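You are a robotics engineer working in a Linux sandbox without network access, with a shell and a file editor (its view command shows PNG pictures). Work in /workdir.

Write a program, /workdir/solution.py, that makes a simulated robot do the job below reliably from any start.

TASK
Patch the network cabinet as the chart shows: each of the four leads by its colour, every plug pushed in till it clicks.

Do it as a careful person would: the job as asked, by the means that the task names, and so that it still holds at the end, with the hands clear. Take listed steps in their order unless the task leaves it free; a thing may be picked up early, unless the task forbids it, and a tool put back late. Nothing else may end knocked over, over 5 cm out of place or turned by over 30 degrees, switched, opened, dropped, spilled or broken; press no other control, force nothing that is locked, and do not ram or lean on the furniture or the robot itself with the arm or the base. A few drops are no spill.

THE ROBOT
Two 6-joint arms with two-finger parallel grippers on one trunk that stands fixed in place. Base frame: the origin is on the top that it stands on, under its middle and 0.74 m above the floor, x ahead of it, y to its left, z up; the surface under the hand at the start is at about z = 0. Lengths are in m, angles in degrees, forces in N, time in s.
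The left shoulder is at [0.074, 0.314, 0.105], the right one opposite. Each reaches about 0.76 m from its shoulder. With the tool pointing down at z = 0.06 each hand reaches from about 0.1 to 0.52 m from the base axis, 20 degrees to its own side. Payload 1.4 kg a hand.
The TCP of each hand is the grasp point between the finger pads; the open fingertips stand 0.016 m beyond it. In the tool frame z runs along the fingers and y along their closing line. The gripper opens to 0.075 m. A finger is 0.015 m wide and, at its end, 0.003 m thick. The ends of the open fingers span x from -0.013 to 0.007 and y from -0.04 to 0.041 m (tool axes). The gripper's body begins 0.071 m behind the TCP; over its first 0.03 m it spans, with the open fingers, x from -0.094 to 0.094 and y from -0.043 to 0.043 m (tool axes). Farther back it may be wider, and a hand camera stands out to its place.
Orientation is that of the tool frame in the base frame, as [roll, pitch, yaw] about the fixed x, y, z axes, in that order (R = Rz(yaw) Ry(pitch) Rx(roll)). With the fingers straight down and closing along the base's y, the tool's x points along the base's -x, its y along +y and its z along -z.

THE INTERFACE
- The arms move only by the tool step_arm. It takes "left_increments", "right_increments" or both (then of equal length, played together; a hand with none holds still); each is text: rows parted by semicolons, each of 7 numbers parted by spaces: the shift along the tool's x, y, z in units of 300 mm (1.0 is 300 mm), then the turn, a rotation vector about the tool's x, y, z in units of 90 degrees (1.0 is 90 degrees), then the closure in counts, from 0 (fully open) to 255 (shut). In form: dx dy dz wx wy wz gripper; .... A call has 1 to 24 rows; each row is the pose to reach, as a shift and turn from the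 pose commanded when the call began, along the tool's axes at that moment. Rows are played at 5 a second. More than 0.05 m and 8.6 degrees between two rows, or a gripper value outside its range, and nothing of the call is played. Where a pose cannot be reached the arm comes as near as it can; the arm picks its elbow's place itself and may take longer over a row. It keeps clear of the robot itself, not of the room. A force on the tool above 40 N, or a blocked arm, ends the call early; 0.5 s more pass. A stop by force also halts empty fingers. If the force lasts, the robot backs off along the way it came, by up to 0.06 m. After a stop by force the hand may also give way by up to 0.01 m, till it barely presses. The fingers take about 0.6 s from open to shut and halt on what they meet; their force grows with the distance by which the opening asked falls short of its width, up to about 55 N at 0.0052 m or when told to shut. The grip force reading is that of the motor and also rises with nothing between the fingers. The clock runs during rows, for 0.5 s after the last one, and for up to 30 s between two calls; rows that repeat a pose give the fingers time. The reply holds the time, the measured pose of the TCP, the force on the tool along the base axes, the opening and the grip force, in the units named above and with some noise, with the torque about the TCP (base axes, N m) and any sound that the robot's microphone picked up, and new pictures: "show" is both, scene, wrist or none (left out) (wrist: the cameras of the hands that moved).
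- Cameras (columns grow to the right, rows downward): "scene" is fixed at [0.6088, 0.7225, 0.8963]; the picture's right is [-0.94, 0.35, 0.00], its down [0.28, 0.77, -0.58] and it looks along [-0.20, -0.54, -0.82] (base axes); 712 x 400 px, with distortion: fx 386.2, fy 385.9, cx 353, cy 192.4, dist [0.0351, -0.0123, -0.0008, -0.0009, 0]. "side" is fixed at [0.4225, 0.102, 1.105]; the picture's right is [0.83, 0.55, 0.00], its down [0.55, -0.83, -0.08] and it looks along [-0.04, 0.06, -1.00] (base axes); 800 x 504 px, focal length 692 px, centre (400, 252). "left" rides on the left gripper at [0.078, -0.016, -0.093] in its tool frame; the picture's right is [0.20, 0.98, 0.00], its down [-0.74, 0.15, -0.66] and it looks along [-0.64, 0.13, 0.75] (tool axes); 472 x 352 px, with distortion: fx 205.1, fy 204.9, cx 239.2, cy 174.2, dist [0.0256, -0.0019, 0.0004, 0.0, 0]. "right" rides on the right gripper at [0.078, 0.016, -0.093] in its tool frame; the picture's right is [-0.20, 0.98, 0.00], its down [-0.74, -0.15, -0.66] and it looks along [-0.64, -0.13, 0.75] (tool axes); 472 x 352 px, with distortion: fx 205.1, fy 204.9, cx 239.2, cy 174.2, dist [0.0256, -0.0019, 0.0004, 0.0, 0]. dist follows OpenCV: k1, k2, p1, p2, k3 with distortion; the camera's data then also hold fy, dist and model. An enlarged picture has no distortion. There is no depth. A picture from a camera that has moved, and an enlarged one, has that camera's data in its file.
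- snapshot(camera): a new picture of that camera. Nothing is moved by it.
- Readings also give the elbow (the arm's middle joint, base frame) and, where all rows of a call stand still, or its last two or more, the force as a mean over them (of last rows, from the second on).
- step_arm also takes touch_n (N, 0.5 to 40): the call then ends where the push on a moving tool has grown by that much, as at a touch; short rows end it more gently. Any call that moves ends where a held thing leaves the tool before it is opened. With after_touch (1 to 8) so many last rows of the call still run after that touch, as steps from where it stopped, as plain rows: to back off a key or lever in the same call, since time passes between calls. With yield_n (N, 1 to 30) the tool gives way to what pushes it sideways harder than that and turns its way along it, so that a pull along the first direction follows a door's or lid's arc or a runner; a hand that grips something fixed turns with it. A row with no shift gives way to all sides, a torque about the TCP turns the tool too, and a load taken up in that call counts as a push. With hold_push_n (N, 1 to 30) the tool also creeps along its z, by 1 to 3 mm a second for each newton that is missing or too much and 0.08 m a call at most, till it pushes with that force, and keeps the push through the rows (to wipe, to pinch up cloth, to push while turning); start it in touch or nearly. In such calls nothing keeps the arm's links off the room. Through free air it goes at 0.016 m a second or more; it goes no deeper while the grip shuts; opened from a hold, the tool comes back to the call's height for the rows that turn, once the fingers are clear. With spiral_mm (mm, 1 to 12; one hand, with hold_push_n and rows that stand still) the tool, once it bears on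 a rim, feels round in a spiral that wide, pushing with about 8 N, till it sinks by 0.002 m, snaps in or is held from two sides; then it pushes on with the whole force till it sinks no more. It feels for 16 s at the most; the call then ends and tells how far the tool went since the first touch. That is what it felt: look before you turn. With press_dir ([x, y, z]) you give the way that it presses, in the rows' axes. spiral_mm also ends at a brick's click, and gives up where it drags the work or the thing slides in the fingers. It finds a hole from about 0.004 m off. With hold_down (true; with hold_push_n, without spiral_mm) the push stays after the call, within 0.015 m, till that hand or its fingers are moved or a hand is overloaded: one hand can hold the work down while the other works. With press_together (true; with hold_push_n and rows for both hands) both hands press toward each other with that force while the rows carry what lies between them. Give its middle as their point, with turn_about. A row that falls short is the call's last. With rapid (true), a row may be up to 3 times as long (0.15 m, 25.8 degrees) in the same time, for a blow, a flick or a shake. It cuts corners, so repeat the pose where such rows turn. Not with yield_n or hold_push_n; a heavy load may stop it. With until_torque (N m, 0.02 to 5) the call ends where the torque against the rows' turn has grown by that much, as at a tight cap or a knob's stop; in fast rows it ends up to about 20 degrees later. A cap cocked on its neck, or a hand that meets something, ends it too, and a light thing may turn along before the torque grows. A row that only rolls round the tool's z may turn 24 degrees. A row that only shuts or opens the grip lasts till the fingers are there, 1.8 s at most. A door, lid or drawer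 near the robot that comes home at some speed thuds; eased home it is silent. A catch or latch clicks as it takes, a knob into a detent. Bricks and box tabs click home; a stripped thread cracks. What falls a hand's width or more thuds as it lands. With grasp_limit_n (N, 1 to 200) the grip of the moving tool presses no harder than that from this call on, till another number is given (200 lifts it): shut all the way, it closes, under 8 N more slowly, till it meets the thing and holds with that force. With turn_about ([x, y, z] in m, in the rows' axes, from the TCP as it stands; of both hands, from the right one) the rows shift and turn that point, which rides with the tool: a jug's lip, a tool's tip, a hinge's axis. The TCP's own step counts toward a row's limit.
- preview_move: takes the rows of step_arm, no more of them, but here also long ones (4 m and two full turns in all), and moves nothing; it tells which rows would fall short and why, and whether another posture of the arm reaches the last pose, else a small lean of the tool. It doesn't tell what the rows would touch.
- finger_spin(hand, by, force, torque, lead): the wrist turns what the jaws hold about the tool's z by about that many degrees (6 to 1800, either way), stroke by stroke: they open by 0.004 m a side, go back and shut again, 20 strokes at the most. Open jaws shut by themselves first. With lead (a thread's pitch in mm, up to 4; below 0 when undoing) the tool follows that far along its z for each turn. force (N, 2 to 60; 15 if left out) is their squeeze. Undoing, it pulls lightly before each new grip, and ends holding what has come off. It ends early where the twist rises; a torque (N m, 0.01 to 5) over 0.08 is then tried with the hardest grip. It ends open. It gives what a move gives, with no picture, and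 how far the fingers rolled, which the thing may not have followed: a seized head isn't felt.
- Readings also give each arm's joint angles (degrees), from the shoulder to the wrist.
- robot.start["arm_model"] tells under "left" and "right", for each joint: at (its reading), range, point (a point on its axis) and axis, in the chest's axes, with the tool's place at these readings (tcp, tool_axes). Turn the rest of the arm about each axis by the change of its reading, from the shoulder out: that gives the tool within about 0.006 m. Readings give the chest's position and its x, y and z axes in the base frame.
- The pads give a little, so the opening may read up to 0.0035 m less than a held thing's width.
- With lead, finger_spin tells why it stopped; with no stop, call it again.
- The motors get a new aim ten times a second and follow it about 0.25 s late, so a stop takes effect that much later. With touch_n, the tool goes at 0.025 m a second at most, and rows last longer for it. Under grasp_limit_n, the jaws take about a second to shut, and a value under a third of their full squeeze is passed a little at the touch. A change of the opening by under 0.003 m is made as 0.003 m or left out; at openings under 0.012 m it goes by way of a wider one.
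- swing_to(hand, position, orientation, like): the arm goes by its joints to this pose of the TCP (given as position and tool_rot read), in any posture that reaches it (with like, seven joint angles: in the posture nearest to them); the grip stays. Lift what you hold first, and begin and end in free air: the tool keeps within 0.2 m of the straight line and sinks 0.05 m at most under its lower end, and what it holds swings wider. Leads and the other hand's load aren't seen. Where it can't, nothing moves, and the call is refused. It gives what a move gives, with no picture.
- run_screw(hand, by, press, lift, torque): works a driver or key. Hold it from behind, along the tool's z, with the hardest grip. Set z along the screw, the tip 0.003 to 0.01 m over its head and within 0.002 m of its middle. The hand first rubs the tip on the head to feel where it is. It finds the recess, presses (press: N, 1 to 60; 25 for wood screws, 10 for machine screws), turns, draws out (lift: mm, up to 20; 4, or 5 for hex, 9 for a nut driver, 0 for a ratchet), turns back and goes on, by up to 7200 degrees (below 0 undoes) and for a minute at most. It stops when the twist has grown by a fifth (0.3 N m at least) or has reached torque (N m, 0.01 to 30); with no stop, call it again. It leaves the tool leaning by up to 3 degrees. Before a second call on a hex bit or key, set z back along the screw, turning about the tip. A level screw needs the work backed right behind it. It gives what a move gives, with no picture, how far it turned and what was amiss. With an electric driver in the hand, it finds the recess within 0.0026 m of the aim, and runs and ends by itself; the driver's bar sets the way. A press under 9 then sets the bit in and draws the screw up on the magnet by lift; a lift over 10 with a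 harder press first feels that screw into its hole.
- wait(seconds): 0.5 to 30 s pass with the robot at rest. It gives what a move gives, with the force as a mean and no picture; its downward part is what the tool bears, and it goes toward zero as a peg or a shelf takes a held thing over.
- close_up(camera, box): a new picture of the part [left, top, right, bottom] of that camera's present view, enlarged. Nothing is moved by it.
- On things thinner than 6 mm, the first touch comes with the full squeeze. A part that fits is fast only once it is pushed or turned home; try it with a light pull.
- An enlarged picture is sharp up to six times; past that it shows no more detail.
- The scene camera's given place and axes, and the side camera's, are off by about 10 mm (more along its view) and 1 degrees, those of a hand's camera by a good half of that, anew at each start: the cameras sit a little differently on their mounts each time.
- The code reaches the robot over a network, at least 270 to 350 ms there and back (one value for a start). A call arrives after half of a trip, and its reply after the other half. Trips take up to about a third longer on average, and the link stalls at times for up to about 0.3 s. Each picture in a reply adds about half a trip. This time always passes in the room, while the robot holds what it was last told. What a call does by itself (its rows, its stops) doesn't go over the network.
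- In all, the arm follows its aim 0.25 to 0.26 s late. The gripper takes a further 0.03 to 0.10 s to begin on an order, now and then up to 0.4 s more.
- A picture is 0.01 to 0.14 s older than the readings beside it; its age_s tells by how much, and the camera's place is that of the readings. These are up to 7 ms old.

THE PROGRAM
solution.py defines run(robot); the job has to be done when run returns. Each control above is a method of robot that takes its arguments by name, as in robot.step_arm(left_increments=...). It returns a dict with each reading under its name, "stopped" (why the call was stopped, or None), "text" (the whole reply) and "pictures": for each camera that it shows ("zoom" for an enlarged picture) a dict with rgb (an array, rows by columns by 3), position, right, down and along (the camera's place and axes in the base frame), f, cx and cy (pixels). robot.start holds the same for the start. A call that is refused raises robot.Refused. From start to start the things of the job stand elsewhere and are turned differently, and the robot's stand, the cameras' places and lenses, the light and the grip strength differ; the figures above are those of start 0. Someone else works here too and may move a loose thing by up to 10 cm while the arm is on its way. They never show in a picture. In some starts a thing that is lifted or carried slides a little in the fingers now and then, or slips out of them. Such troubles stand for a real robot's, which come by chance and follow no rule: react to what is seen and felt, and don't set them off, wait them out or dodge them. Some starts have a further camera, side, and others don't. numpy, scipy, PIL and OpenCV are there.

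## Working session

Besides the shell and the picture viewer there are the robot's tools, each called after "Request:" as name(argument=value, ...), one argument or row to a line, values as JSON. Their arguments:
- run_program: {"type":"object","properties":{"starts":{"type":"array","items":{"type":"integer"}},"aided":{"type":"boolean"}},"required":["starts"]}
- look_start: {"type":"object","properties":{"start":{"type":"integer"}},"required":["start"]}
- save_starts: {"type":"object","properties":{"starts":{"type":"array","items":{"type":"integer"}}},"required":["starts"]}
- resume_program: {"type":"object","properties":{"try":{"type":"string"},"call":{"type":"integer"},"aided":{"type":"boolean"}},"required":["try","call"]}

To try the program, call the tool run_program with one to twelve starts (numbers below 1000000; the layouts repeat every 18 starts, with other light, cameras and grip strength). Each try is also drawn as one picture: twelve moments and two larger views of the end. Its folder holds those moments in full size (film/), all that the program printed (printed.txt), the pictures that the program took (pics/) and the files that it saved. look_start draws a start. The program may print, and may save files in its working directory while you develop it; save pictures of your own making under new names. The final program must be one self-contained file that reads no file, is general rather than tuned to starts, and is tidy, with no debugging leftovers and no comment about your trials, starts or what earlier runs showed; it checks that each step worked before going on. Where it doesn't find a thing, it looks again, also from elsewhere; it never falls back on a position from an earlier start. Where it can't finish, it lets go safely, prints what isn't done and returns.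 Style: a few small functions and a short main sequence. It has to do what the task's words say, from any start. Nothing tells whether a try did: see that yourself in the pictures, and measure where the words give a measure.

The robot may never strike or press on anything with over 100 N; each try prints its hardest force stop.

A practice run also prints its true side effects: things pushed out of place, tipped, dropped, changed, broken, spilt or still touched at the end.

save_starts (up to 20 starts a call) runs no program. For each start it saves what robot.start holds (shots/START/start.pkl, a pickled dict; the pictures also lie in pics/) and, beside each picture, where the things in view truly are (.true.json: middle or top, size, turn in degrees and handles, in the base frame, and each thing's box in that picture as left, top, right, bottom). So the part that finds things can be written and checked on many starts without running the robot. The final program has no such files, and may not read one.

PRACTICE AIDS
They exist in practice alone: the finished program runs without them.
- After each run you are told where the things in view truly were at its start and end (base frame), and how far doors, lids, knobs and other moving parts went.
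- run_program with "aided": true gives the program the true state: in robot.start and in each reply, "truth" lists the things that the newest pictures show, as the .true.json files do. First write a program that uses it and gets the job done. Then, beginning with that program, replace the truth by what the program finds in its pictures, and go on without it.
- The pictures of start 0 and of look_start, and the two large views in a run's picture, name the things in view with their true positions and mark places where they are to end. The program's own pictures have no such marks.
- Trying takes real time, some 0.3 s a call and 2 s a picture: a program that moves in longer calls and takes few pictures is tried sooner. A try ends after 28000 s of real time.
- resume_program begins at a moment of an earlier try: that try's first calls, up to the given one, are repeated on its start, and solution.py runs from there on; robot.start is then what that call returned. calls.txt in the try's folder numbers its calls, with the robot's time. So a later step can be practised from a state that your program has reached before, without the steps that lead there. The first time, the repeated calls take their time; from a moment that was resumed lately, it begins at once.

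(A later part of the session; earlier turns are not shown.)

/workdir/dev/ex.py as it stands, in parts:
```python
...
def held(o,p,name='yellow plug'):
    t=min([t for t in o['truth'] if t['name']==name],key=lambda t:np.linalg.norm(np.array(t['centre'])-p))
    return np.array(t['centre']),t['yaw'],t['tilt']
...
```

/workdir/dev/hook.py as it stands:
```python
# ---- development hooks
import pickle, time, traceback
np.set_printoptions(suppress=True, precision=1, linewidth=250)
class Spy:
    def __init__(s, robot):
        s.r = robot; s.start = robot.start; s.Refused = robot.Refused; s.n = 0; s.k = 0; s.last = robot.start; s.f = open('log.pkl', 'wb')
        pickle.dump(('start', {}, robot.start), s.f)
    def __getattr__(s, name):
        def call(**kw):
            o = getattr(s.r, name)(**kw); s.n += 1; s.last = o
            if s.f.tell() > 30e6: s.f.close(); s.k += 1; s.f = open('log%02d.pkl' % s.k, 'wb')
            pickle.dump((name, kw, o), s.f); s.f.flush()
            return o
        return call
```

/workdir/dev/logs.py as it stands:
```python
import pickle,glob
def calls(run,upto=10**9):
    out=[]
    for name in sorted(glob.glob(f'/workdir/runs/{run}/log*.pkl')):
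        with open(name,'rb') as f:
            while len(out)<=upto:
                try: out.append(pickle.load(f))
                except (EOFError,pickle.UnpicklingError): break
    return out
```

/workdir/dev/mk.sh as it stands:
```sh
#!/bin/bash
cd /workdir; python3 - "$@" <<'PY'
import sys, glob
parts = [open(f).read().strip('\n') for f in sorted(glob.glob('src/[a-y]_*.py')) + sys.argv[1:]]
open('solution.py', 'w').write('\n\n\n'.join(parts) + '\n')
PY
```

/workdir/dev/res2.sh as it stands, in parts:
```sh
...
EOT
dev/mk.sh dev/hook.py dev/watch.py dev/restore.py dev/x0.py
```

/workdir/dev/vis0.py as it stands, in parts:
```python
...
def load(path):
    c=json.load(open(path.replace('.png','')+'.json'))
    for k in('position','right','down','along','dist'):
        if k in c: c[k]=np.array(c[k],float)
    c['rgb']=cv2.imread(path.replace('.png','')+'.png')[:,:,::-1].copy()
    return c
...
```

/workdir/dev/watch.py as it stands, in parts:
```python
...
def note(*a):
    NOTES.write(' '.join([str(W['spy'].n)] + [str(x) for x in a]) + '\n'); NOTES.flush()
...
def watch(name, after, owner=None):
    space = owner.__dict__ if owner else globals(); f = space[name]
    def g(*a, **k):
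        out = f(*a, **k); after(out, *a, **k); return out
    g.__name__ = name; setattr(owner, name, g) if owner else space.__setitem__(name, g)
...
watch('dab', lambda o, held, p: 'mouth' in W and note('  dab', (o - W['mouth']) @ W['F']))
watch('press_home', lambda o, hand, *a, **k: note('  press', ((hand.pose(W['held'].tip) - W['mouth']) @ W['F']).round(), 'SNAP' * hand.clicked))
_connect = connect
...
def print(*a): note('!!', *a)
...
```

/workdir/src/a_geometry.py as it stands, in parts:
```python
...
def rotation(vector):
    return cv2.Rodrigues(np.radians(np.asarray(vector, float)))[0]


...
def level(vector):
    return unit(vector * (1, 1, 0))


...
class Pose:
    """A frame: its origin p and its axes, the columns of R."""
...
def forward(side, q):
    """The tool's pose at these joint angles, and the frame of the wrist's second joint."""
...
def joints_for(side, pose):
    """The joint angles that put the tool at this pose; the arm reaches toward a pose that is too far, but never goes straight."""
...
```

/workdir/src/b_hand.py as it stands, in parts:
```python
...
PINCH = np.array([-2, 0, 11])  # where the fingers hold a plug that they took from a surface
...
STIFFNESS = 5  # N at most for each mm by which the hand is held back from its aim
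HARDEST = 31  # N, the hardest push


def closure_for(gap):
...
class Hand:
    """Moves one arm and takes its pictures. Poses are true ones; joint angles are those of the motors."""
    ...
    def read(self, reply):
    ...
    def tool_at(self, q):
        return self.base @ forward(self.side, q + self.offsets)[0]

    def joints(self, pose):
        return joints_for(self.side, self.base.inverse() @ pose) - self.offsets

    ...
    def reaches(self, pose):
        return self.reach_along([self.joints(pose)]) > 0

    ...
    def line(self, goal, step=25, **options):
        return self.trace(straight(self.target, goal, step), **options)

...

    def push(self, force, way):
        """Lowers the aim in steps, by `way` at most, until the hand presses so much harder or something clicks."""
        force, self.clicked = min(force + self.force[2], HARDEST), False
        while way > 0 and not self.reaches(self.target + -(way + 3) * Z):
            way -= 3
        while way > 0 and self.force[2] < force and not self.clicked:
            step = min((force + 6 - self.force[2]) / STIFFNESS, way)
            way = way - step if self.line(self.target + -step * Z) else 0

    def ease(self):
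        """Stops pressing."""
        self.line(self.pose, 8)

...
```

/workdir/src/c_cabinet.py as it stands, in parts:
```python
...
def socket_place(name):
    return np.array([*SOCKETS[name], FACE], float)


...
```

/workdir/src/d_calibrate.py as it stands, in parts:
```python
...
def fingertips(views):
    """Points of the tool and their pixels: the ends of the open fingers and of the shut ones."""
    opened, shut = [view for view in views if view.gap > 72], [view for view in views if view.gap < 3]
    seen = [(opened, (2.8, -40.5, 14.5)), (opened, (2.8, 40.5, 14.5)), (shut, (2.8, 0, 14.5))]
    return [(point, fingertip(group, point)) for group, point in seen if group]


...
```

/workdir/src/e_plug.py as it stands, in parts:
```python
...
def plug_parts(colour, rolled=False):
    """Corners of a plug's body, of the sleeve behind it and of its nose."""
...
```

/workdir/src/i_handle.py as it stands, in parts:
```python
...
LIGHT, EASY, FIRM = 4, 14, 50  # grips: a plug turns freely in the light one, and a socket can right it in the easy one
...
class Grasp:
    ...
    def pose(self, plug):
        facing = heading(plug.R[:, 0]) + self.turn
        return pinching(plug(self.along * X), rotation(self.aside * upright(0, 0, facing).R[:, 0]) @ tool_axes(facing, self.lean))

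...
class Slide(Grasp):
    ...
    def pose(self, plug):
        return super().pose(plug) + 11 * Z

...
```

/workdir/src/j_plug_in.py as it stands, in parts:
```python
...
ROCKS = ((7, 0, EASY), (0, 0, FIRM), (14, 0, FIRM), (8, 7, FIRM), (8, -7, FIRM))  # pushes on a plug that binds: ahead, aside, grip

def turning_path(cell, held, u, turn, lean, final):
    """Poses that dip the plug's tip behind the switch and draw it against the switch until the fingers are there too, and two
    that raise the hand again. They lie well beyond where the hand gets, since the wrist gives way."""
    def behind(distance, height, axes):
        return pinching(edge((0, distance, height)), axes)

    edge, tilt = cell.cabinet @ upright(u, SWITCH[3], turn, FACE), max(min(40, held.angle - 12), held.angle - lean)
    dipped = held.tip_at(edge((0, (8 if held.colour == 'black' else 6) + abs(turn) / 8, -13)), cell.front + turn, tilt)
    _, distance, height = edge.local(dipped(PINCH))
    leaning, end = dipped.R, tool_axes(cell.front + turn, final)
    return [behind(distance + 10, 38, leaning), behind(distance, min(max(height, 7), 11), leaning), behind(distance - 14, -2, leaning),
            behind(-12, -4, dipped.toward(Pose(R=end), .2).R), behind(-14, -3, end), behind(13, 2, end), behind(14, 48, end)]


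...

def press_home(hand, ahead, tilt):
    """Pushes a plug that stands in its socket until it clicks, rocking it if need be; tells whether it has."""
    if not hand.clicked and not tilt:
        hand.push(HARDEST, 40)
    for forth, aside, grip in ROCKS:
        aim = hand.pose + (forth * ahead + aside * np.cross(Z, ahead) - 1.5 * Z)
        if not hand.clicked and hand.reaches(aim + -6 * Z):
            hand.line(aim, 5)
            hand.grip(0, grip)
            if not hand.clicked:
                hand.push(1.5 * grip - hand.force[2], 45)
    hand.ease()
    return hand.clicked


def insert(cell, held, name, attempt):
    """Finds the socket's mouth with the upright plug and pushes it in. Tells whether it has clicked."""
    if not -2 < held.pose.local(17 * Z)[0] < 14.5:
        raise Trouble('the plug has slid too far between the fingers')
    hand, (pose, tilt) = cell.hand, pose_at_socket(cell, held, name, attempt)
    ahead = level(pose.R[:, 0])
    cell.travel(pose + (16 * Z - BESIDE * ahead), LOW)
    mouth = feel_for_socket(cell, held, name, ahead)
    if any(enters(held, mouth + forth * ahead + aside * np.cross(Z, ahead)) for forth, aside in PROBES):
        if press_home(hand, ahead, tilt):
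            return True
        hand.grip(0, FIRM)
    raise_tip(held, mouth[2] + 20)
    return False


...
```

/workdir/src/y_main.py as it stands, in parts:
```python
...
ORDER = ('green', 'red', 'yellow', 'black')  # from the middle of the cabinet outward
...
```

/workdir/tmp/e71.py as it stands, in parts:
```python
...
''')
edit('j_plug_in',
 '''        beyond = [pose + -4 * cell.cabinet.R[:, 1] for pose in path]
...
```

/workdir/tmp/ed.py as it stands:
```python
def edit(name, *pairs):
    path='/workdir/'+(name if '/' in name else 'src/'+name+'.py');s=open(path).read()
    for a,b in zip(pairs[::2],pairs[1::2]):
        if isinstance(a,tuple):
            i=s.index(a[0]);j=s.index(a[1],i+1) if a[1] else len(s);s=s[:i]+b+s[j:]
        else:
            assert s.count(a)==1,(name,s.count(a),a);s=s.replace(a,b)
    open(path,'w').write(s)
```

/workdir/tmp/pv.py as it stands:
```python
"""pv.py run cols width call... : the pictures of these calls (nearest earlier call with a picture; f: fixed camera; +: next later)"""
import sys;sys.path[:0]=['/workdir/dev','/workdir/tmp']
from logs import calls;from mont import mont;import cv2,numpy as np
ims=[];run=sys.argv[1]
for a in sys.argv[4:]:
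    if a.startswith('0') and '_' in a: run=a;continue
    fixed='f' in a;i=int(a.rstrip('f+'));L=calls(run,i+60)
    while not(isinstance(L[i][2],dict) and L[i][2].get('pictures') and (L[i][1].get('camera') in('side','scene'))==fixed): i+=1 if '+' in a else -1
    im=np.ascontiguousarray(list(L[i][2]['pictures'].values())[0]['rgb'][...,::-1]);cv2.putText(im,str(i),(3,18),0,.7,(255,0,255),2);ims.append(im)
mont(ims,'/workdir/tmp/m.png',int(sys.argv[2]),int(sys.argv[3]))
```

View /workdir/tmp/m.png

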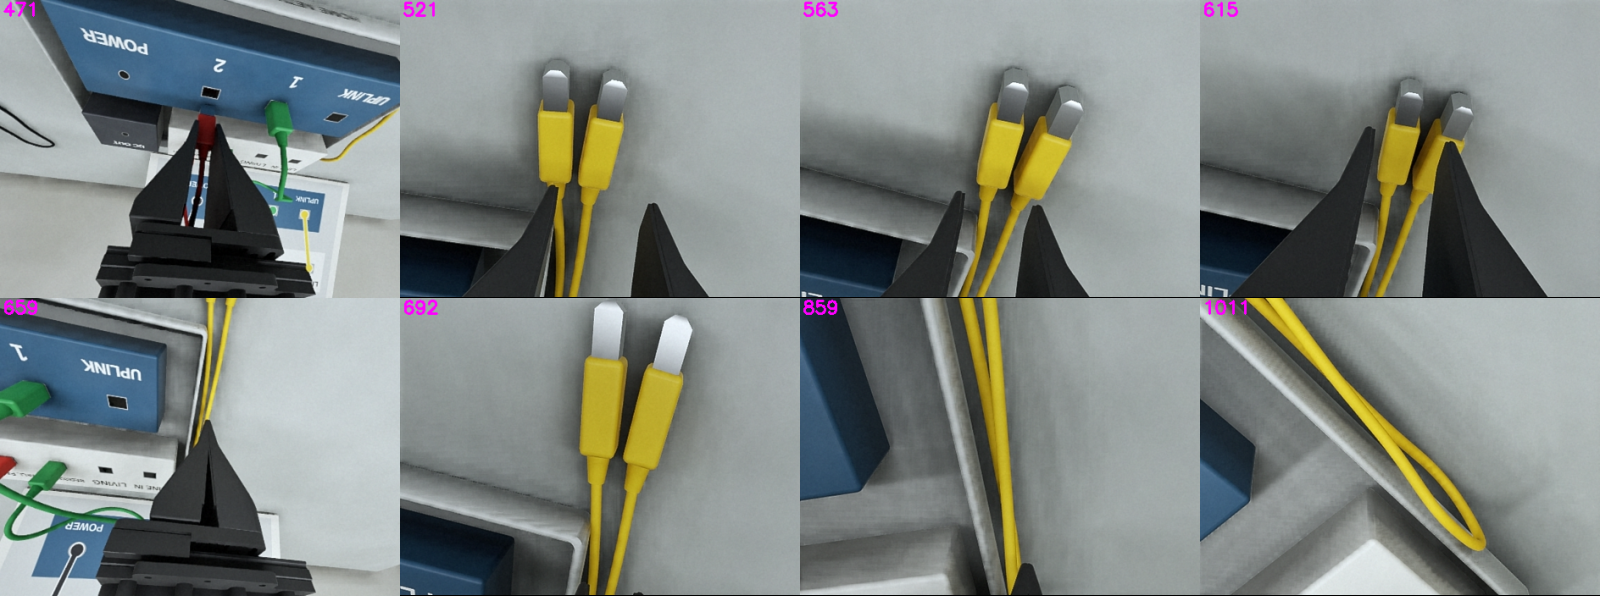

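```bash
cd /workdir; cat > tmp/q3.py <<'E'
"""q3.py run a b: believed plug tip relative to the nearest socket (ahead, side, up), lean, force"""
import sys,pickle,types,re;sys.path[:0]=['/workdir/dev','/workdir/tmp']
from logs import calls
import glob
G={};exec(''.join(open(f).read() for f in sorted(glob.glob('/workdir/src/[a-y]_*.py'))),G);globals().update(G)
np.set_printoptions(suppress=True,precision=1,linewidth=200)
run,a,b=sys.argv[1],int(sys.argv[2]),int(sys.argv[3]);cal=sys.argv[4] if len(sys.argv)>4 else run
L=calls(run,b+1);side=pickle.load(open(f'/workdir/runs/{cal}/cell.pkl','rb'))[0]
h=Hand(types.SimpleNamespace(start=calls(cal,0)[0][2]),side)
h.offsets,mp,mR,cp,cR,bp,bR=pickle.load(open(f'/workdir/runs/{cal}/cal.pkl','rb'));h.base=Pose(bp,bR);C=Pose(cp,cR)
for l in open(f'/workdir/runs/{run}/notes.txt'):
    m=re.match(r'(\d+) +held \[(.*?)\] (\S+)',l)
    if m and int(m[1])<=a: p=np.array(m[2].split(),float);an=np.radians(float(m[3]))
    m=re.match(r'(\d+) (green|red|yellow|black) (.*)',l)
    if m and int(m[1])<=a: col,name=m[2],m[3]
tip=p+plug_parts(col)[2][:,0].max()*np.array([np.sin(an),0,np.cos(an)]);F=None;out=[]
for i in range(a,min(b,len(L))):
    n,kw,o=L[i]
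    if n in('step_arm','swing_to'):
        h.read(o)
        if F is None: ah=level(h.pose.R[:,0]);F=np.column_stack([ah,np.cross(Z,ah),Z])
        t=(h.pose(tip)-C(socket_place(name)))@F;f=h.force@F
        out.append('%d %.1f,%.1f,%.1f L%.0f F%.0f,%.0f,%.0f%s'%(i,*t,np.degrees(np.arcsin(-ah@h.pose.R[:,2])),*f,(' g%d'%kw['grasp_limit_n'] if 'grasp_limit_n' in kw else '')+(' '+str(o['heard'])[:12] if o.get('heard') else '')+' STOP'*bool(o['stopped'])))
print(run,col,name,' | '.join(out))
E
python3 tmp/q3.py 071_start185 876 925; python3 tmp/q3.py 071_start185 1052 1090; python3 tmp/q3.py 071_start187 1033 1075; python3 tmp/q3.py 071_start187 1138 1170;  python3 tmp/q3.py 071_start180 106 135; python3 tmp/pv.py 071_start185 4 400 866 878 1043 1055 071_start187 1023 1036 1124 1138
```

```text
071_start185 black POWER 876 -17.0,-0.1,2.2 L37 F1,0,9 | 877 -18.1,0.1,1.9 L38 F2,-1,10 | 879 -18.7,-0.3,16.2 L37 F-0,-1,-2 | 880 7.0,-0.4,10.6 L37 F-1,1,-0 | 881 4.7,-1.2,10.8 L37 F1,-0,1 | 882 4.2,-0.6,5.4 L37 F0,1,1 | 884 3.9,-0.5,3.0 L37 F-0,1,2 | 885 3.6,-0.4,1.9 L37 F2,1,7 | 886 3.8,-0.4,1.4 L37 F2,1,9 | 887 4.1,-0.4,0.9 L37 F3,-1,12 | 888 -2.0,-0.1,0.5 L38 F-3,1,5 | 890 -1.7,-0.6,-0.9 L38 F-0,0,7 | 891 -1.7,-0.7,-1.2 L38 F2,1,10 | 892 -2.0,-0.9,-1.5 L38 F3,-0,12 | 894 -4.3,-0.9,-3.2 L39 F6,0,16 | 895 -4.6,-0.9,-5.2 L39 F8,-2,22 | 896 -4.3,-1.5,-7.8 L39 F9,-2,23 | 897 -6.0,-1.1,-9.1 L40 F11,-1,26 | 898 -7.0,-1.1,-9.8 L40 F12,-3,27 | 899 -14.6,-0.6,-9.2 L42 F4,-2,19 | 900 -18.9,1.0,-11.8 L43 F5,-2,18 | 901 -18.6,0.4,-14.5 L43 F6,-3,21 | 902 -20.6,0.3,-17.5 L43 F6,-2,20 | 903 -21.8,0.3,-18.5 L44 F7,-3,24 | 904 -23.3,0.2,-19.8 L44 F9,-5,26 | 905 -25.0,0.5,-21.3 L44 F7,-3,26 | 906 -26.6,0.5,-23.0 L45 F7,-2,25 | 908 -29.2,1.7,-14.8 L47 F-1,-1,4 | 909 -29.2,1.4,-14.7 L47 F-2,1,3 g14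 | 911 -29.4,1.3,-16.1 L47 F1,-0,12 | 912 -31.1,0.9,-17.4 L48 F3,-2,11 | 913 -32.0,1.1,-18.7 L48 F6,-2,15 | 914 -34.2,0.4,-19.1 L49 F9,-4,17 | 915 -36.0,1.2,-19.7 L49 F4,-2,14 | 916 -36.7,1.0,-20.5 L49 F9,-2,18 | 917 -36.9,0.8,-21.4 L49 F9,-2,20 | 918 -39.8,1.3,-22.4 L50 F6,-2,15 | 919 -41.1,1.9,-23.7 L50 F5,-2,15 | 920 -43.0,2.0,-25.0 L51 F4,-3,14 | 921 -45.1,2.7,-26.6 L51 F3,-1,15 | 922 -46.4,2.9,-27.5 L51 F5,-2,17 | 923 -46.4,2.5,-28.4 L52 F8,-2,20 | 924 -46.4,2.3,-29.8 L52 F8,-2,21
071_start185 black POWER 1052 -16.1,1.5,1.7 L30 F0,-0,1 | 1053 -16.0,1.5,0.5 L30 F0,0,8 | 1054 -16.0,1.4,0.3 L30 F0,0,9 | 1056 -16.9,1.8,14.4 L30 F-1,0,-2 | 1057 1.3,0.6,11.6 L30 F-5,2,0 | 1058 -0.1,2.1,8.6 L30 F-1,-1,1 | 1059 -1.0,1.4,3.8 L30 F-1,-0,1 | 1061 -0.6,0.6,0.6 L30 F1,-1,1 | 1062 -1.0,1.3,-0.7 L30 F1,1,8 | 1063 -0.8,1.2,-1.2 L31 F2,-0,11 | 1064 -1.1,0.1,-1.7 L31 F2,1,9 | 1066 -1.1,-0.1,-1.9 L31 F3,1,12 | 1068 -1.0,-0.3,-2.7 L31 F7,-0,20 | 1069 -0.6,-0.1,-5.0 L31 F8,-1,22 | 1070 -0.2,-0.2,-7.4 L31 F9,-1,24 | 1071 -1.3,-0.3,-7.7 L31 F11,-2,29 | 1072 -0.5,-0.6,-8.8 L31 F11,-1,31 | 1073 -3.0,-0.2,-9.1 L32 F12,-3,30 | 1074 -2.1,-0.9,-10.3 L32 F13,-2,32 | 1076 -4.2,1.0,-2.4 L34 F-0,1,9 | 1077 -4.0,1.5,-2.5 L34 F0,0,10 g14 | 1079 -5.3,1.0,-2.9 L34 F2,-1,14 | 1080 -8.6,1.2,-3.6 L35 F2,-1,13 | 1081 -10.3,1.4,-5.1 L36 F2,-0,13 | 1082 -13.3,1.2,-6.5 L36 F3,-1,14 | 1083 -13.8,1.6,-8.7 L36 F3,-1,15 | 1084 -15.2,1.0,-10.0 L37 F1,-1,15 | 1085 -17.7,1.3,-11.5 L37 F2,-1,13 | 1086 -19.3,2.2,-13.0 L38 F-1,-1,12 | 1087 -21.2,2.4,-15.3 L38 F0,-2,12 | 1088 -22.9,2.7,-18.1 L38 F-1,-2,11 | 1089 -24.1,2.8,-19.7 L39 F-1,-3,15
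071_start187 black POWER 1033 -15.6,0.7,-1.0 L31 F-1,1,1 | 1034 -15.9,1.4,-2.5 L31 F-1,1,6 | 1035 -16.0,0.7,-3.2 L32 F0,1,10 | 1037 -17.1,1.5,9.8 L31 F1,1,-2 | 1038 -4.8,1.9,8.7 L31 F-3,2,1 | 1039 -3.5,0.2,2.9 L31 F-2,2,0 | 1040 -5.8,0.9,1.4 L31 F-0,0,1 | 1042 -6.0,1.5,-2.0 L31 F-0,-0,1 | 1043 -6.5,1.5,-3.7 L31 F-2,1,2 | 1044 -6.5,1.5,-4.9 L31 F1,0,10 | 1045 -6.4,0.1,-5.8 L31 F-0,2,5 | 1047 -6.1,0.1,-7.3 L31 F1,1,9 | 1048 -6.0,0.3,-8.0 L31 F2,2,12 | 1050 -5.9,0.2,-9.9 L32 F6,-1,21 | 1051 -5.4,-0.1,-12.6 L32 F7,-1,22 | 1052 -5.2,-0.2,-14.5 L32 F8,-2,26 | 1053 -5.0,-0.6,-15.7 L32 F10,-1,30 | 1054 -3.7,-1.4,-17.4 L32 F11,-1,31 | 1056 -5.5,0.8,-10.8 L33 F1,-0,11 | 1057 -5.5,0.8,-10.8 L34 F1,1,11 g14 | 1059 -5.6,0.7,-11.4 L34 F4,0,17 | 1060 -6.2,0.8,-12.6 L34 F6,-2,20 | 1061 -6.5,0.6,-13.7 L34 F6,-1,20 | 1062 -6.5,0.5,-14.8 L34 F6,-1,19 | 1063 -6.9,0.7,-15.2 L34 F5,-1,20 | 1064 -7.2,0.7,-16.2 L35 F6,-1,20 | 1065 -7.4,0.7,-18.3 L34 F8,-2,19 | 1066 -7.7,0.7,-19.5 L35 F5,-1,19 | 1067 -8.0,0.7,-20.6 L35 F6,-1,20 | 1068 -8.7,0.4,-22.5 L35 F6,-1,21 | 1069 -8.7,0.2,-22.9 L35 F7,0,22 | 1071 -10.2,0.0,-18.4 L35 F6,0,15 | 1072 -10.2,0.1,-18.5 L35 F6,-1,16 g50 | 1074 -9.8,0.2,-20.6 L35 F8,-1,22
071_start187 black POWER 1138 -15.8,1.2,9.9 L30 F0,0,-2 | 1139 -4.7,0.2,7.6 L30 F-2,2,1 | 1140 -3.8,0.3,4.0 L30 F-1,-1,0 | 1141 -5.1,1.5,0.4 L30 F-0,-0,2 | 1143 -5.3,1.5,-2.2 L30 F-1,1,0 | 1144 -6.0,2.2,-4.6 L30 F-0,-1,3 | 1145 -7.1,2.5,-5.9 L31 F-1,-0,7 | 1146 -7.2,2.0,-6.1 L31 F1,0,8 | 1147 -7.3,1.2,-7.5 L31 F1,-0,11 | 1149 -7.5,0.6,-9.5 L31 F5,-2,18 | 1150 -7.3,0.3,-11.8 L31 F6,-1,22 | 1151 -6.9,-0.3,-14.0 L31 F11,-1,26 | 1152 -6.0,-0.6,-15.0 L31 F11,-2,32 | 1154 -7.0,1.1,-8.9 L33 F-1,1,7 | 1155 -6.8,1.8,-8.7 L33 F-0,1,8 g14 | 1157 -6.8,1.2,-9.6 L33 F4,-0,17 | 1158 -7.0,0.9,-10.0 L33 F4,-1,19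 | 1159 -7.8,1.1,-10.7 L34 F6,-3,18 | 1160 -8.1,0.8,-12.1 L34 F6,-1,20 | 1161 -8.7,0.8,-13.9 L34 F7,-2,20 | 1162 -9.4,0.7,-15.3 L34 F5,-1,20 | 1163 -9.2,1.0,-16.7 L34 F6,-2,22 | 1165 -10.7,0.9,-13.2 L35 F1,1,8 | 1166 -10.8,0.8,-13.4 L34 F5,-3,9 g50 | 1168 -10.6,0.5,-14.5 L35 F6,-1,20 | 1169 -10.5,0.2,-15.7 L35 F7,-1,22
071_start180 green BEDROOM 106 -18.9,0.3,12.2 L37 F-1,-2,-2 | 107 1.7,-0.4,9.3 L36 F-3,-1,2 | 108 -0.1,-0.1,7.3 L37 F1,0,1 | 109 -0.7,0.5,2.7 L37 F-1,-2,1 | 111 -0.7,0.7,0.1 L37 F0,-0,1 | 112 -1.2,0.9,-1.8 L37 F0,-1,2 | 113 -0.6,0.6,-3.9 L37 F1,0,5 | 114 -1.2,1.1,-5.3 L37 F2,1,6 | 115 -1.1,0.8,-6.1 L37 F3,0,6 | 116 -1.3,1.1,-6.9 L37 F3,-0,11 | 118 -2.4,1.1,-8.5 L37 F7,2,18 | 119 -2.9,1.3,-10.5 L38 F11,2,21 | 120 -2.7,1.6,-13.0 L38 F12,1,22 | 121 -2.7,1.6,-13.8 L38 F15,2,28 | 122 -2.8,1.7,-14.1 L38 F17,2,31 | 123 -2.7,2.0,-14.8 L38 F17,3,32 | 125 -3.6,-0.3,-7.6 L40 F-1,-1,6 | 126 -3.6,-0.2,-7.7 L40 F3,0,4 g14 | 128 -3.7,0.1,-8.6 L41 F6,3,13 | 129 -4.4,1.0,-9.4 L41 F7,0,18 | 130 -4.5,0.8,-9.9 L41 F9,2,19 | 131 -5.9,0.9,-11.6 L41 F7,-0,17 | 132 -6.3,0.6,-13.0 L41 F8,2,16 | 133 -7.1,0.7,-14.3 L42 F6,1,18 | 134 -8.0,1.0,-15.7 L42 F7,1,17
```

View /workdir/tmp/m.png

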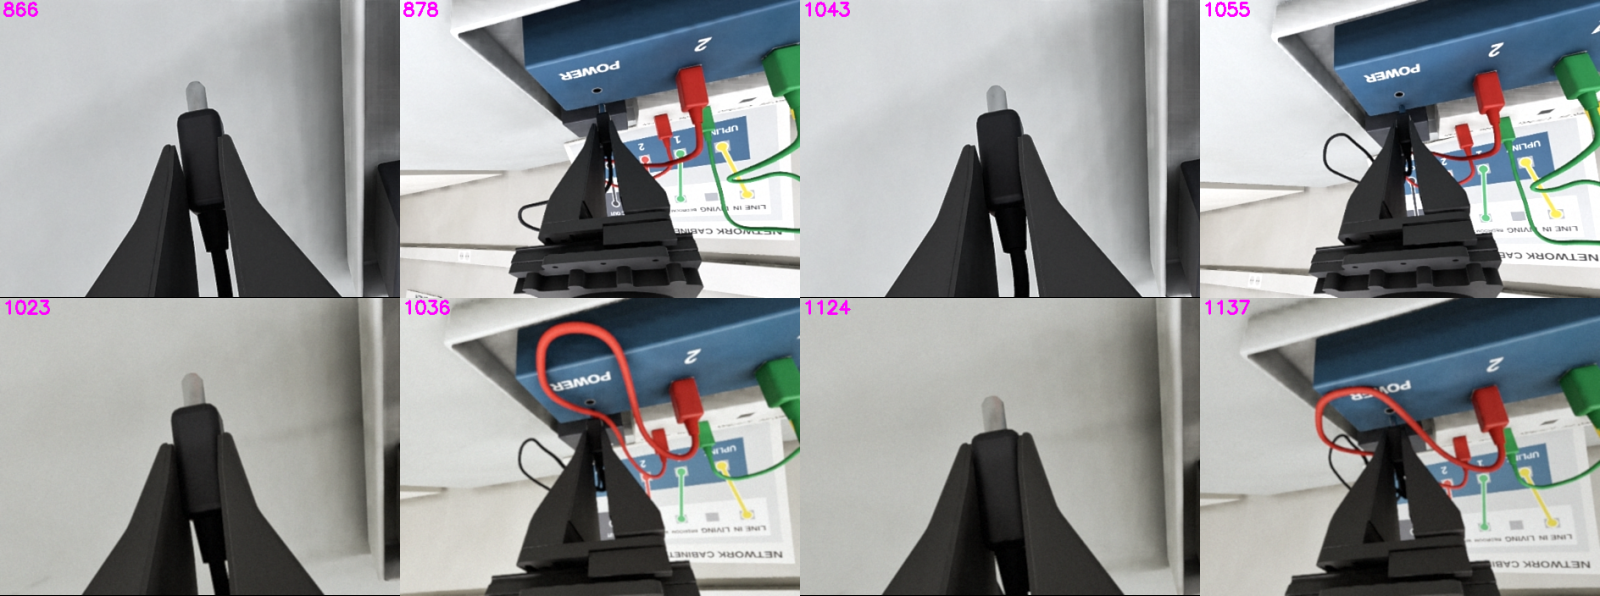

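```bash
cd /workdir; cat > tmp/kf.py <<'E'
import sys,pickle,types,re;sys.path[:0]=['/workdir/dev','/workdir/tmp']
from logs import calls
import glob
G={};exec(''.join(open(f).read() for f in sorted(glob.glob('/workdir/src/[a-y]_*.py'))),G);globals().update(G)
np.set_printoptions(suppress=True,precision=2,linewidth=200)
def jac(side,q,pt):
    return np.column_stack([(forward(side,q+.01*e)[0](pt)-forward(side,q)[0](pt))/np.radians(.01) for e in np.eye(6)])/1e3
for run in sys.argv[1:]:
    L=calls(run,1200);side=pickle.load(open(f'/workdir/runs/{run}/cell.pkl','rb'))[0]
    h=Hand(types.SimpleNamespace(start=L[0][2]),side);ok=True;T=[];D=[];last=0
    for n,k,o in L[1:]:
        if side+'_position' in o: h.read(o)
        if n=='swing_to' and k['hand']==side: a=k['orientation'];h.aim=Pose(np.array(k['position'])*1e3,rotation(a[2]*Z)@rotation(a[1]*Y)@rotation(a[0]*X));ok=True
        if n=='step_arm' and side+'_increments' in k:
            r=np.array(k[side+'_increments'].split(';')[-1].split(),float);h.aim=h.aim@Pose(r[:3]*300,rotation(r[3:6]*90))
            if o['stopped'] or 'out of reach' in o['text']: ok=False
            if ok and h.force[2]>7 and h.force[2]>last:
                q=joints_for(side,h.reading);T.append(jac(side,q,np.array([8,0,38.])).T@h.force);D.append(q-joints_for(side,h.aim))
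            last=h.force[2]
    T,D=np.array(T),np.array(D)
    fit=[np.polyfit(T[:,j],D[:,j],1) for j in range(5)]
    print(run,len(T),'deg/Nm',np.array([f[0] for f in fit]),'off',np.array([f[1] for f in fit]),'r',np.array([np.corrcoef(T[:,j],D[:,j])[0,1] for j in range(5)]),'Tstd',T.std(0)[:5])
E
python3 tmp/kf.py 071_start185 071_start187 071_start180 071_start197 071_start182 068_start161; cat tmp/rk.py | head -5; head -c 700 dev/e5.py
```

```text
071_start185 150 deg/Nm [0.07 0.18 0.12 1.86 2.28] off [-0.03  0.37 -0.13  1.07 -0.07] r [0.42 0.9  0.52 0.58 0.82] Tstd [0.61 2.43 1.32 0.6  0.36]
071_start187 127 deg/Nm [0.14 0.17 0.15 0.63 2.3 ] off [-0.    0.26 -0.13  0.4   0.01] r [0.62 0.89 0.64 0.24 0.89] Tstd [0.71 2.29 1.3  0.47 0.39]
071_start180 92 deg/Nm [0.14 0.19 0.11 0.52 2.29] off [-0.02  0.35 -0.09  0.34 -0.19] r [0.75 0.91 0.34 0.27 0.85] Tstd [0.87 2.36 0.9  0.6  0.37]
071_start197 53 deg/Nm [0.2  0.15 0.18 1.64 2.1 ] off [-0.1   0.14  0.04  0.63 -0.12] r [0.45 0.6  0.84 0.66 0.82] Tstd [0.47 1.02 1.76 0.35 0.41]
071_start182 60 deg/Nm [ 0.03  0.17  0.06  0.17 -0.65] off [ 0.08  0.48 -0.4   0.7  -0.26] r [ 0.09  0.82  0.22  0.09 -0.31] Tstd [0.36 1.81 1.25 0.44 0.13]
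068_start161 55 deg/Nm [-0.03  0.16  0.15  1.46  0.17] off [-0.03  0.04 -0.05  0.22  0.01] r [-0.05  0.55  0.6   0.51  0.09] Tstd [0.35 0.86 1.17 0.51 0.22]
import re,glob,sys,numpy as np,collections,os
sys.path[:0]=['/workdir/dev'];from logs import calls
C=collections.Counter()
for pat in sys.argv[1:]:
  for f in sorted(glob.glob(f'/workdir/runs/{pat}*/notes.txt')):
def run(robot):
    side=robot.start['pictures']['side']
    A=Arm(robot,'left')
    P=np.array([.307,.312,.006]);az=-121-90
    C=Rz(np.radians(-135));O=np.array([.308,.108,0])
    cab=lambda u,v,z:O+C@np.array([u,v,z])*1e-3
    def look(tag,z=5):
        o=zoom(robot,'side',side,A.p+[0,0,-.01],z)
        c,y,t=held(o,A.p)
        print('   ',tag,'plug in cab',np.round(C.T@(c-O)*1e3,1),y,t,'in tool',np.round(A.R.T@(c-A.p)*1e3,1))
        return c,t
    A.g=130
    A.line(P+[0,0,.03]-.002*tool(az,0)[:,0],tool(az,0))
    A.by([0,0,-.04],touch_n=5)
    A.by([0,0,.001])
    A.grip(0,grasp_limit_n=2)
    A.by([0,0,.07])
    R=tool(-225,-45);G=np.array([.003,0,.0105])
    A.line(cab(-100,10,80)-R
```

```bash
cd /workdir/tmp && python3 - <<'E'
from ed import edit
edit('b_hand','''HARDEST = 31  # N, the hardest push
''','''HARDEST = 31  # N, the hardest push
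GIVE = np.array([.18, .18, .18, 2.3, 2.3, 2.3])  # how far the joints give way for each N m
''',
('    def push(self, force, way):','    def ease(self):'),'''    def relieved(self, goal):
        """The goal, set off so that the soft joints no longer press sideways with the fingertips."""
        if np.linalg.norm(self.force[:2]) < 3:
            return goal
        q = self.joints(goal)
        levers = np.degrees([self.tool_at(q + step)(PINCH) - self.tool_at(q)(PINCH) for step in np.eye(6)]) / 1000
        offset = self.tool_at(q + .8 * GIVE * (levers[:, :2] @ self.force[:2]))
        return offset if self.reaches(offset) else goal

    def push(self, force, way, plumb=False):
        """Lowers the aim in steps, by `way` at most, until the hand presses so much harder or something clicks.

        A hand that leans presses along its fingers, unless it is told to press `plumb`.
        """
        force, self.clicked = min(force + self.force[2], HARDEST), False
        while way > 0 and not self.reaches(self.target + -(way + 3) * Z):
            way -= 3
        while way > 0 and self.force[2] < force and not self.clicked:
            step = min((force + 6 - self.force[2]) / STIFFNESS, way)
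            goal = self.target + -step * Z
            way = way - step if self.line(self.relieved(goal) if plumb else goal) else 0

''')
edit('j_plug_in',
('ROCKS = ','def turning_path'),'''ROCKS = ((0, 0, EASY), (0, 0, FIRM), (10, 0, FIRM), (-8, 6, FIRM), (0, -10, FIRM))  # pushes on a plug that binds: ahead, aside, grip


''',
('def press_home(','def insert('),'''def press_home(held, ahead, tilt):
    """Pushes a plug that stands in its socket until it clicks or slips off, rocking it if need be; tells whether it has clicked."""
    hand, entry = held.hand, held.hand.pose(held.tip)
    if not hand.clicked and not tilt:
        hand.push(HARDEST, 40, plumb=True)
    for forth, aside, grip in ROCKS:
        if hand.clicked or np.linalg.norm((hand.pose(held.tip) - entry)[:2]) > 10 + abs(tilt) / 2:
            break
        aim = hand.pose + ((forth + (grip == EASY) * (3 + tilt / 3)) * ahead + aside * np.cross(Z, ahead) - 1.5 * Z)
        if hand.reaches(aim + -6 * Z):
            hand.line(aim, 5)
            hand.grip(0, grip)
            if not hand.clicked:
                hand.push(1.2 * grip - hand.force[2], .8 * grip, plumb=True)
    hand.ease()
    return hand.clicked


''','press_home(hand, ahead, tilt):\n            return True','press_home(held, ahead, tilt):\n            return True')
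for f in ('dev/watch.py','dev/notes.py'):
    edit(f,"lambda o, hand, *a, **k: note('  press', ((hand.pose(W['held'].tip) - W['mouth']) @ W['F']).round(), 'SNAP' * hand.clicked)","lambda o, held, *a, **k: note('  press', ((held.hand.pose(held.tip) - W['mouth']) @ W['F']).round(), 'SNAP' * o)")
E
cd /workdir; cat > dev/x12.py <<'E'
W['cap']=4; ORDER=('black',)
_tp = turning_path
def turning_path(cell, held, u, turn, lean, final): return _tp(cell, held, u, turn, lean, 8)
_pt = plan_turning
def plan_turning(cell, held): return _pt(cell, held)[0], 8
E
dev/mk.sh dev/hook.py dev/watch.py dev/x12.py; python3 tmp/lint.py
```

```text
undefined set() unused {'time'}
```

Request:
run_program(
  starts=[185,187,55,115,180,149,153,146],
  aided=true,
)

```text
start 185: the program ran to its end; ended at 346 s after 298 calls; force stops 0; side effects: none; picture: runs/072_start185/film.png
truly, at the start (base frame, m): yellow lead middle [0.208, -0.05, 0.003]; yellow plug middle [0.129, -0.127, 0.006], turned -34.0 degrees; yellow plug middle [0.165, -0.152, 0.006], turned -34.0 degrees; green lead middle [0.163, 0.137, 0.003]; green plug middle [0.126, 0.033, 0.006], turned -8.0 degrees; green plug middle [0.17, 0.026, 0.006], turned -8.0 degrees; red lead middle [0.68, -0.257, 0.003]; red plug middle [0.589, -0.312, 0.006], turned -54.0 degrees; red plug middle [0.615, -0.348, 0.006], turned -54.0 degrees; black lead middle [0.532, -0.394, 0.003]; black plug middle [0.425, -0.424, 0.006], turned -45.0 degrees; black plug middle [0.456, -0.455, 0.006], turned -45.0 degrees; network cabinet middle [0.44, -0.16, 0.021], turned -61.0 degrees; patch chart middle [0.684, -0.021, 0.133], turned -46.0 degrees
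truly, at the end (base frame, m): yellow lead middle [0.208, -0.05, 0.003]; yellow plug middle [0.129, -0.127, 0.006], turned -34.0 degrees; yellow plug middle [0.165, -0.152, 0.006], turned -34.0 degrees; green lead middle [0.163, 0.137, 0.003]; green plug middle [0.126, 0.033, 0.006], turned -8.0 degrees; green plug middle [0.17, 0.026, 0.006], turned -8.0 degrees; red lead middle [0.684, -0.26, 0.003]; red plug middle [0.589, -0.312, 0.006], turned -54.0 degrees; red plug middle [0.637, -0.367, 0.006], turned -40.0 degrees; black lead middle [0.523, -0.288, 0.104]; black plug middle [0.527, -0.226, 0.056], turned -62.0 degrees; black plug middle [0.446, -0.253, 0.056], turned -61.0 degrees; network cabinet middle [0.44, -0.16, 0.021], turned -61.0 degrees; patch chart middle [0.684, -0.021, 0.133], turned -46.0 degrees

start 187: the program ran to its end; ended at 438 s after 382 calls; force stops 0; side effects: none; picture: runs/072_start187/film.png
truly, at the start (base frame, m): yellow lead middle [0.259, 0.102, 0.003]; yellow plug middle [0.179, 0.027, 0.006], turned -35.0 degrees; yellow plug middle [0.215, 0.001, 0.006], turned -35.0 degrees; green lead middle [0.152, 0.183, 0.003]; green plug middle [0.055, 0.13, 0.006], turned -50.0 degrees; green plug middle [0.084, 0.097, 0.006], turned -50.0 degrees; red lead middle [0.387, -0.294, 0.003]; red plug middle [0.297, -0.294, 0.006], turned -20.0 degrees; red plug middle [0.338, -0.309, 0.006], turned -20.0 degrees; black lead middle [0.742, -0.297, 0.003]; black plug middle [0.634, -0.286, 0.006], turned -84.0 degrees; black plug middle [0.638, -0.329, 0.006], turned -84.0 degrees; network cabinet middle [0.374, -0.114, 0.021], turned -47.0 degrees; patch chart middle [0.587, 0.089, 0.133], turned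 -37.0 degrees
truly, at the end (base frame, m): yellow lead middle [0.259, 0.102, 0.003]; yellow plug middle [0.179, 0.027, 0.006], turned -35.0 degrees; yellow plug middle [0.215, 0.001, 0.006], turned -35.0 degrees; green lead middle [0.152, 0.183, 0.003]; green plug middle [0.055, 0.13, 0.006], turned -50.0 degrees; green plug middle [0.084, 0.097, 0.006], turned -50.0 degrees; red lead middle [0.384, -0.298, 0.003]; red plug middle [0.298, -0.294, 0.006], turned -24.0 degrees; red plug middle [0.337, -0.309, 0.006], turned -16.0 degrees; black lead middle [0.488, -0.21, 0.075]; black plug middle [0.476, -0.156, 0.056], turned -47.0 degrees; black plug middle [0.404, -0.203, 0.057], turned 43.0 degrees; network cabinet middle [0.374, -0.114, 0.021], turned -47.0 degrees

start 55: the program ran to its end; ended at 264 s after 224 calls; force stops 0; side effects: none; picture: runs/072_start55/film.png
truly, at the start (base frame, m): yellow lead middle [0.273, -0.112, 0.003]; yellow plug middle [0.164, -0.132, 0.006], turned -68.0 degrees; yellow plug middle [0.18, -0.173, 0.006], turned -68.0 degrees; green lead middle [0.22, 0.038, 0.003]; green plug middle [0.116, 0.001, 0.006], turned -59.0 degrees; green plug middle [0.139, -0.037, 0.006], turned -59.0 degrees; red lead middle [0.327, -0.628, 0.003]; red plug middle [0.219, -0.605, 0.006], turned -91.0 degrees; red plug middle [0.219, -0.649, 0.006], turned -91.0 degrees; black lead middle [0.162, -0.645, 0.003]; black plug middle [0.077, -0.579, 0.006], turned -83.0 degrees; black plug middle [0.082, -0.623, 0.006], turned -83.0 degrees; patch chart middle [0.499, -0.332, 0.133], turned -98.0 degrees; network cabinet middle [0.241, -0.385, 0.021], turned -99.0 degrees
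truly, at the end (base frame, m): yellow lead middle [0.273, -0.112, 0.003]; yellow plug middle [0.164, -0.132, 0.006], turned -68.0 degrees; yellow plug middle [0.18, -0.173, 0.006], turned -68.0 degrees; green lead middle [0.22, 0.038, 0.003]; green plug middle [0.116, 0.001, 0.006], turned -59.0 degrees; green plug middle [0.139, -0.037, 0.006], turned -59.0 degrees; red lead middle [0.327, -0.63, 0.003]; red plug middle [0.219, -0.605, 0.006], turned -93.0 degrees; red plug middle [0.219, -0.649, 0.006], turned -91.0 degrees; black lead middle [0.228, -0.53, 0.063]; black plug middle [0.269, -0.491, 0.057], turned -99.0 degrees; black plug middle [0.188, -0.463, 0.057], turned -99.0 degrees; network cabinet middle [0.241, -0.385, 0.021], turned -99.0 degrees; patch chart middle [0.499, -0.332, 0.133], turned -98.0 degrees

start 115: the program ran to its end; ended at 354 s after 308 calls; force stops 0; side effects: none; picture: runs/072_start115/film.png
truly, at the start (base frame, m): yellow lead middle [0.259, 0.102, 0.003]; yellow plug middle [0.179, 0.027, 0.006], turned -35.0 degrees; yellow plug middle [0.215, 0.001, 0.006], turned -35.0 degrees; green lead middle [0.152, 0.183, 0.003]; green plug middle [0.055, 0.13, 0.006], turned -50.0 degrees; green plug middle [0.084, 0.097, 0.006], turned -50.0 degrees; red lead middle [0.387, -0.294, 0.003]; red plug middle [0.297, -0.294, 0.006], turned -20.0 degrees; red plug middle [0.338, -0.309, 0.006], turned -20.0 degrees; black lead middle [0.742, -0.297, 0.003]; black plug middle [0.634, -0.286, 0.006], turned -84.0 degrees; black plug middle [0.638, -0.329, 0.006], turned -84.0 degrees; network cabinet middle [0.374, -0.114, 0.021], turned -47.0 degrees; patch chart middle [0.587, 0.089, 0.133], turned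 -37.0 degrees
truly, at the end (base frame, m): yellow lead middle [0.259, 0.102, 0.003]; yellow plug middle [0.179, 0.027, 0.006], turned -35.0 degrees; yellow plug middle [0.215, 0.001, 0.006], turned -35.0 degrees; green lead middle [0.152, 0.183, 0.003]; green plug middle [0.055, 0.13, 0.006], turned -50.0 degrees; green plug middle [0.084, 0.097, 0.006], turned -50.0 degrees; red lead middle [0.387, -0.295, 0.003]; red plug middle [0.297, -0.294, 0.006], turned -20.0 degrees; red plug middle [0.338, -0.309, 0.006], turned -20.0 degrees; black lead middle [0.549, -0.137, 0.046]; black plug middle [0.476, -0.156, 0.058], turned -47.0 degrees; black plug middle [0.555, -0.263, 0.006], turned 9.0 degrees; network cabinet middle [0.374, -0.114, 0.021], turned -47.0 degrees; patch chart middle [0.587, 0.089, 0.133], turned -37.0 degrees

start 180: the program ran to its end; ended at 321 s after 282 calls; force stops 0; side effects: none; picture: runs/072_start180/film.png
truly, at the start (base frame, m): yellow lead middle [0.531, 0.318, 0.003]; yellow plug middle [0.501, 0.425, 0.006], turned -153.0 degrees; yellow plug middle [0.462, 0.405, 0.006], turned -153.0 degrees; green lead middle [0.632, 0.413, 0.003]; green plug middle [0.574, 0.507, 0.006], turned -137.0 degrees; green plug middle [0.542, 0.476, 0.006], turned -137.0 degrees; red lead middle [0.192, 0.008, 0.003]; red plug middle [0.133, 0.101, 0.006], turned -136.0 degrees; red plug middle [0.101, 0.07, 0.006], turned -136.0 degrees; black lead middle [0.257, -0.179, 0.003]; black plug middle [0.167, -0.119, 0.006], turned -112.0 degrees; black plug middle [0.15, -0.16, 0.006], turned -112.0 degrees; patch chart middle [0.591, -0.086, 0.133], turned -137.0 degrees; network cabinet middle [0.381, 0.13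, 0.021], turned -139.0 degrees
truly, at the end (base frame, m): yellow lead middle [0.531, 0.318, 0.003]; yellow plug middle [0.501, 0.425, 0.006], turned -153.0 degrees; yellow plug middle [0.462, 0.405, 0.006], turned -153.0 degrees; green lead middle [0.632, 0.413, 0.003]; green plug middle [0.574, 0.507, 0.006], turned -137.0 degrees; green plug middle [0.542, 0.476, 0.006], turned -137.0 degrees; red lead middle [0.192, 0.008, 0.003]; red plug middle [0.133, 0.101, 0.006], turned -136.0 degrees; red plug middle [0.101, 0.07, 0.006], turned -136.0 degrees; black lead middle [0.319, 0.05, 0.153]; black plug middle [0.335, 0.031, 0.056], turned -138.0 degrees; black plug middle [0.292, 0.104, 0.058], turned -49.0 degrees; network cabinet middle [0.382, 0.13, 0.021], turned -139.0 degrees; patch chart middle [0.591, -0.086, 0.133], turned -137.0 degrees

start 149: the program ran to its end; ended at 440 s after 391 calls; force stops 0; side effects: none; picture: runs/072_start149/film.png
truly, at the start (base frame, m): yellow lead middle [0.208, -0.05, 0.003]; yellow plug middle [0.129, -0.127, 0.006], turned -34.0 degrees; yellow plug middle [0.165, -0.152, 0.006], turned -34.0 degrees; green lead middle [0.163, 0.137, 0.003]; green plug middle [0.126, 0.033, 0.006], turned -8.0 degrees; green plug middle [0.17, 0.026, 0.006], turned -8.0 degrees; red lead middle [0.68, -0.257, 0.003]; red plug middle [0.589, -0.312, 0.006], turned -54.0 degrees; red plug middle [0.615, -0.348, 0.006], turned -54.0 degrees; black lead middle [0.532, -0.394, 0.003]; black plug middle [0.425, -0.424, 0.006], turned -45.0 degrees; black plug middle [0.456, -0.455, 0.006], turned -45.0 degrees; network cabinet middle [0.44, -0.16, 0.021], turned -61.0 degrees; patch chart middle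 [0.684, -0.021, 0.133], turned -46.0 degrees
truly, at the end (base frame, m): yellow lead middle [0.208, -0.05, 0.003]; yellow plug middle [0.129, -0.127, 0.006], turned -34.0 degrees; yellow plug middle [0.165, -0.152, 0.006], turned -34.0 degrees; green lead middle [0.163, 0.137, 0.003]; green plug middle [0.126, 0.033, 0.006], turned -8.0 degrees; green plug middle [0.17, 0.026, 0.006], turned -8.0 degrees; red lead middle [0.682, -0.259, 0.003]; red plug middle [0.589, -0.312, 0.006], turned -54.0 degrees; red plug middle [0.628, -0.36, 0.006], turned -44.0 degrees; black lead middle [0.522, -0.288, 0.107]; black plug middle [0.528, -0.225, 0.056], turned -63.0 degrees; black plug middle [0.447, -0.253, 0.057], turned -61.0 degrees; network cabinet middle [0.44, -0.16, 0.021], turned -61.0 degrees

start 153: the program ran to its end; ended at 275 s after 236 calls; force stops 0; side effects: none; picture: runs/072_start153/film.png
truly, at the start (base frame, m): yellow lead middle [0.235, -0.052, 0.003]; yellow plug middle [0.15, -0.113, 0.006], turned -54.0 degrees; yellow plug middle [0.176, -0.148, 0.006], turned -54.0 degrees; green lead middle [0.253, 0.15, 0.003]; green plug middle [0.153, 0.103, 0.006], turned -53.0 degrees; green plug middle [0.179, 0.067, 0.006], turned -54.0 degrees; red lead middle [0.44, -0.3, 0.003]; red plug middle [0.338, -0.342, 0.006], turned -57.0 degrees; red plug middle [0.362, -0.378, 0.006], turned -57.0 degrees; black lead middle [0.57, -0.347, 0.003]; black plug middle [0.477, -0.402, 0.006], turned -48.0 degrees; black plug middle [0.506, -0.435, 0.006], turned -48.0 degrees; network cabinet middle [0.425, -0.099, 0.021], turned -70.0 degrees; patch chart middle [0.616, 0.088, 0.133], turned -43.0 degrees
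truly, at the end (base frame, m): yellow lead middle [0.235, -0.052, 0.003]; yellow plug middle [0.15, -0.113, 0.006], turned -54.0 degrees; yellow plug middle [0.176, -0.148, 0.006], turned -54.0 degrees; green lead middle [0.253, 0.15, 0.003]; green plug middle [0.153, 0.103, 0.006], turned -53.0 degrees; green plug middle [0.179, 0.067, 0.006], turned -54.0 degrees; red lead middle [0.44, -0.3, 0.003]; red plug middle [0.338, -0.342, 0.006], turned -57.0 degrees; red plug middle [0.362, -0.378, 0.006], turned -57.0 degrees; black lead middle [0.481, -0.197, 0.15]; black plug middle [0.502, -0.177, 0.056], turned -69.0 degrees; black plug middle [0.419, -0.193, 0.057], turned 20.0 degrees; network cabinet middle [0.425, -0.099, 0.021], turned -70.0 degrees

start 146: the program ran to its end; ended at 322 s after 284 calls; force stops 0; side effects: none; picture: runs/072_start146/film.png
truly, at the start (base frame, m): yellow lead middle [0.659, 0.252, 0.003]; yellow plug middle [0.589, 0.337, 0.006], turned -129.0 degrees; yellow plug middle [0.561, 0.303, 0.006], turned -129.0 degrees; green lead middle [0.554, 0.399, 0.003]; green plug middle [0.48, 0.479, 0.006], turned -130.0 degrees; green plug middle [0.452, 0.445, 0.006], turned -130.0 degrees; red lead middle [0.291, -0.029, 0.003]; red plug middle [0.206, 0.041, 0.006], turned -118.0 degrees; red plug middle [0.185, 0.002, 0.006], turned -118.0 degrees; black lead middle [0.188, -0.117, 0.003]; black plug middle [0.123, -0.03, 0.006], turned -132.0 degrees; black plug middle [0.094, -0.063, 0.006], turned -132.0 degrees; network cabinet middle [0.403, 0.156, 0.021], turned -119.0 degrees; patch chart middle [0.648, -0.027, 0.133], turned -145.0 degrees
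truly, at the end (base frame, m): yellow lead middle [0.659, 0.252, 0.003]; yellow plug middle [0.589, 0.337, 0.006], turned -129.0 degrees; yellow plug middle [0.561, 0.303, 0.006], turned -129.0 degrees; green lead middle [0.554, 0.399, 0.003]; green plug middle [0.48, 0.479, 0.006], turned -130.0 degrees; green plug middle [0.452, 0.445, 0.006], turned -130.0 degrees; red lead middle [0.292, -0.031, 0.003]; red plug middle [0.206, 0.041, 0.006], turned -118.0 degrees; red plug middle [0.188, -0.002, 0.006], turned -121.0 degrees; black lead middle [0.376, 0.071, 0.154]; black plug middle [0.395, 0.046, 0.057], turned -118.0 degrees; black plug middle [0.328, 0.1, 0.057], turned -28.0 degrees; network cabinet middle [0.403, 0.156, 0.021], turned -119.0 degrees
```

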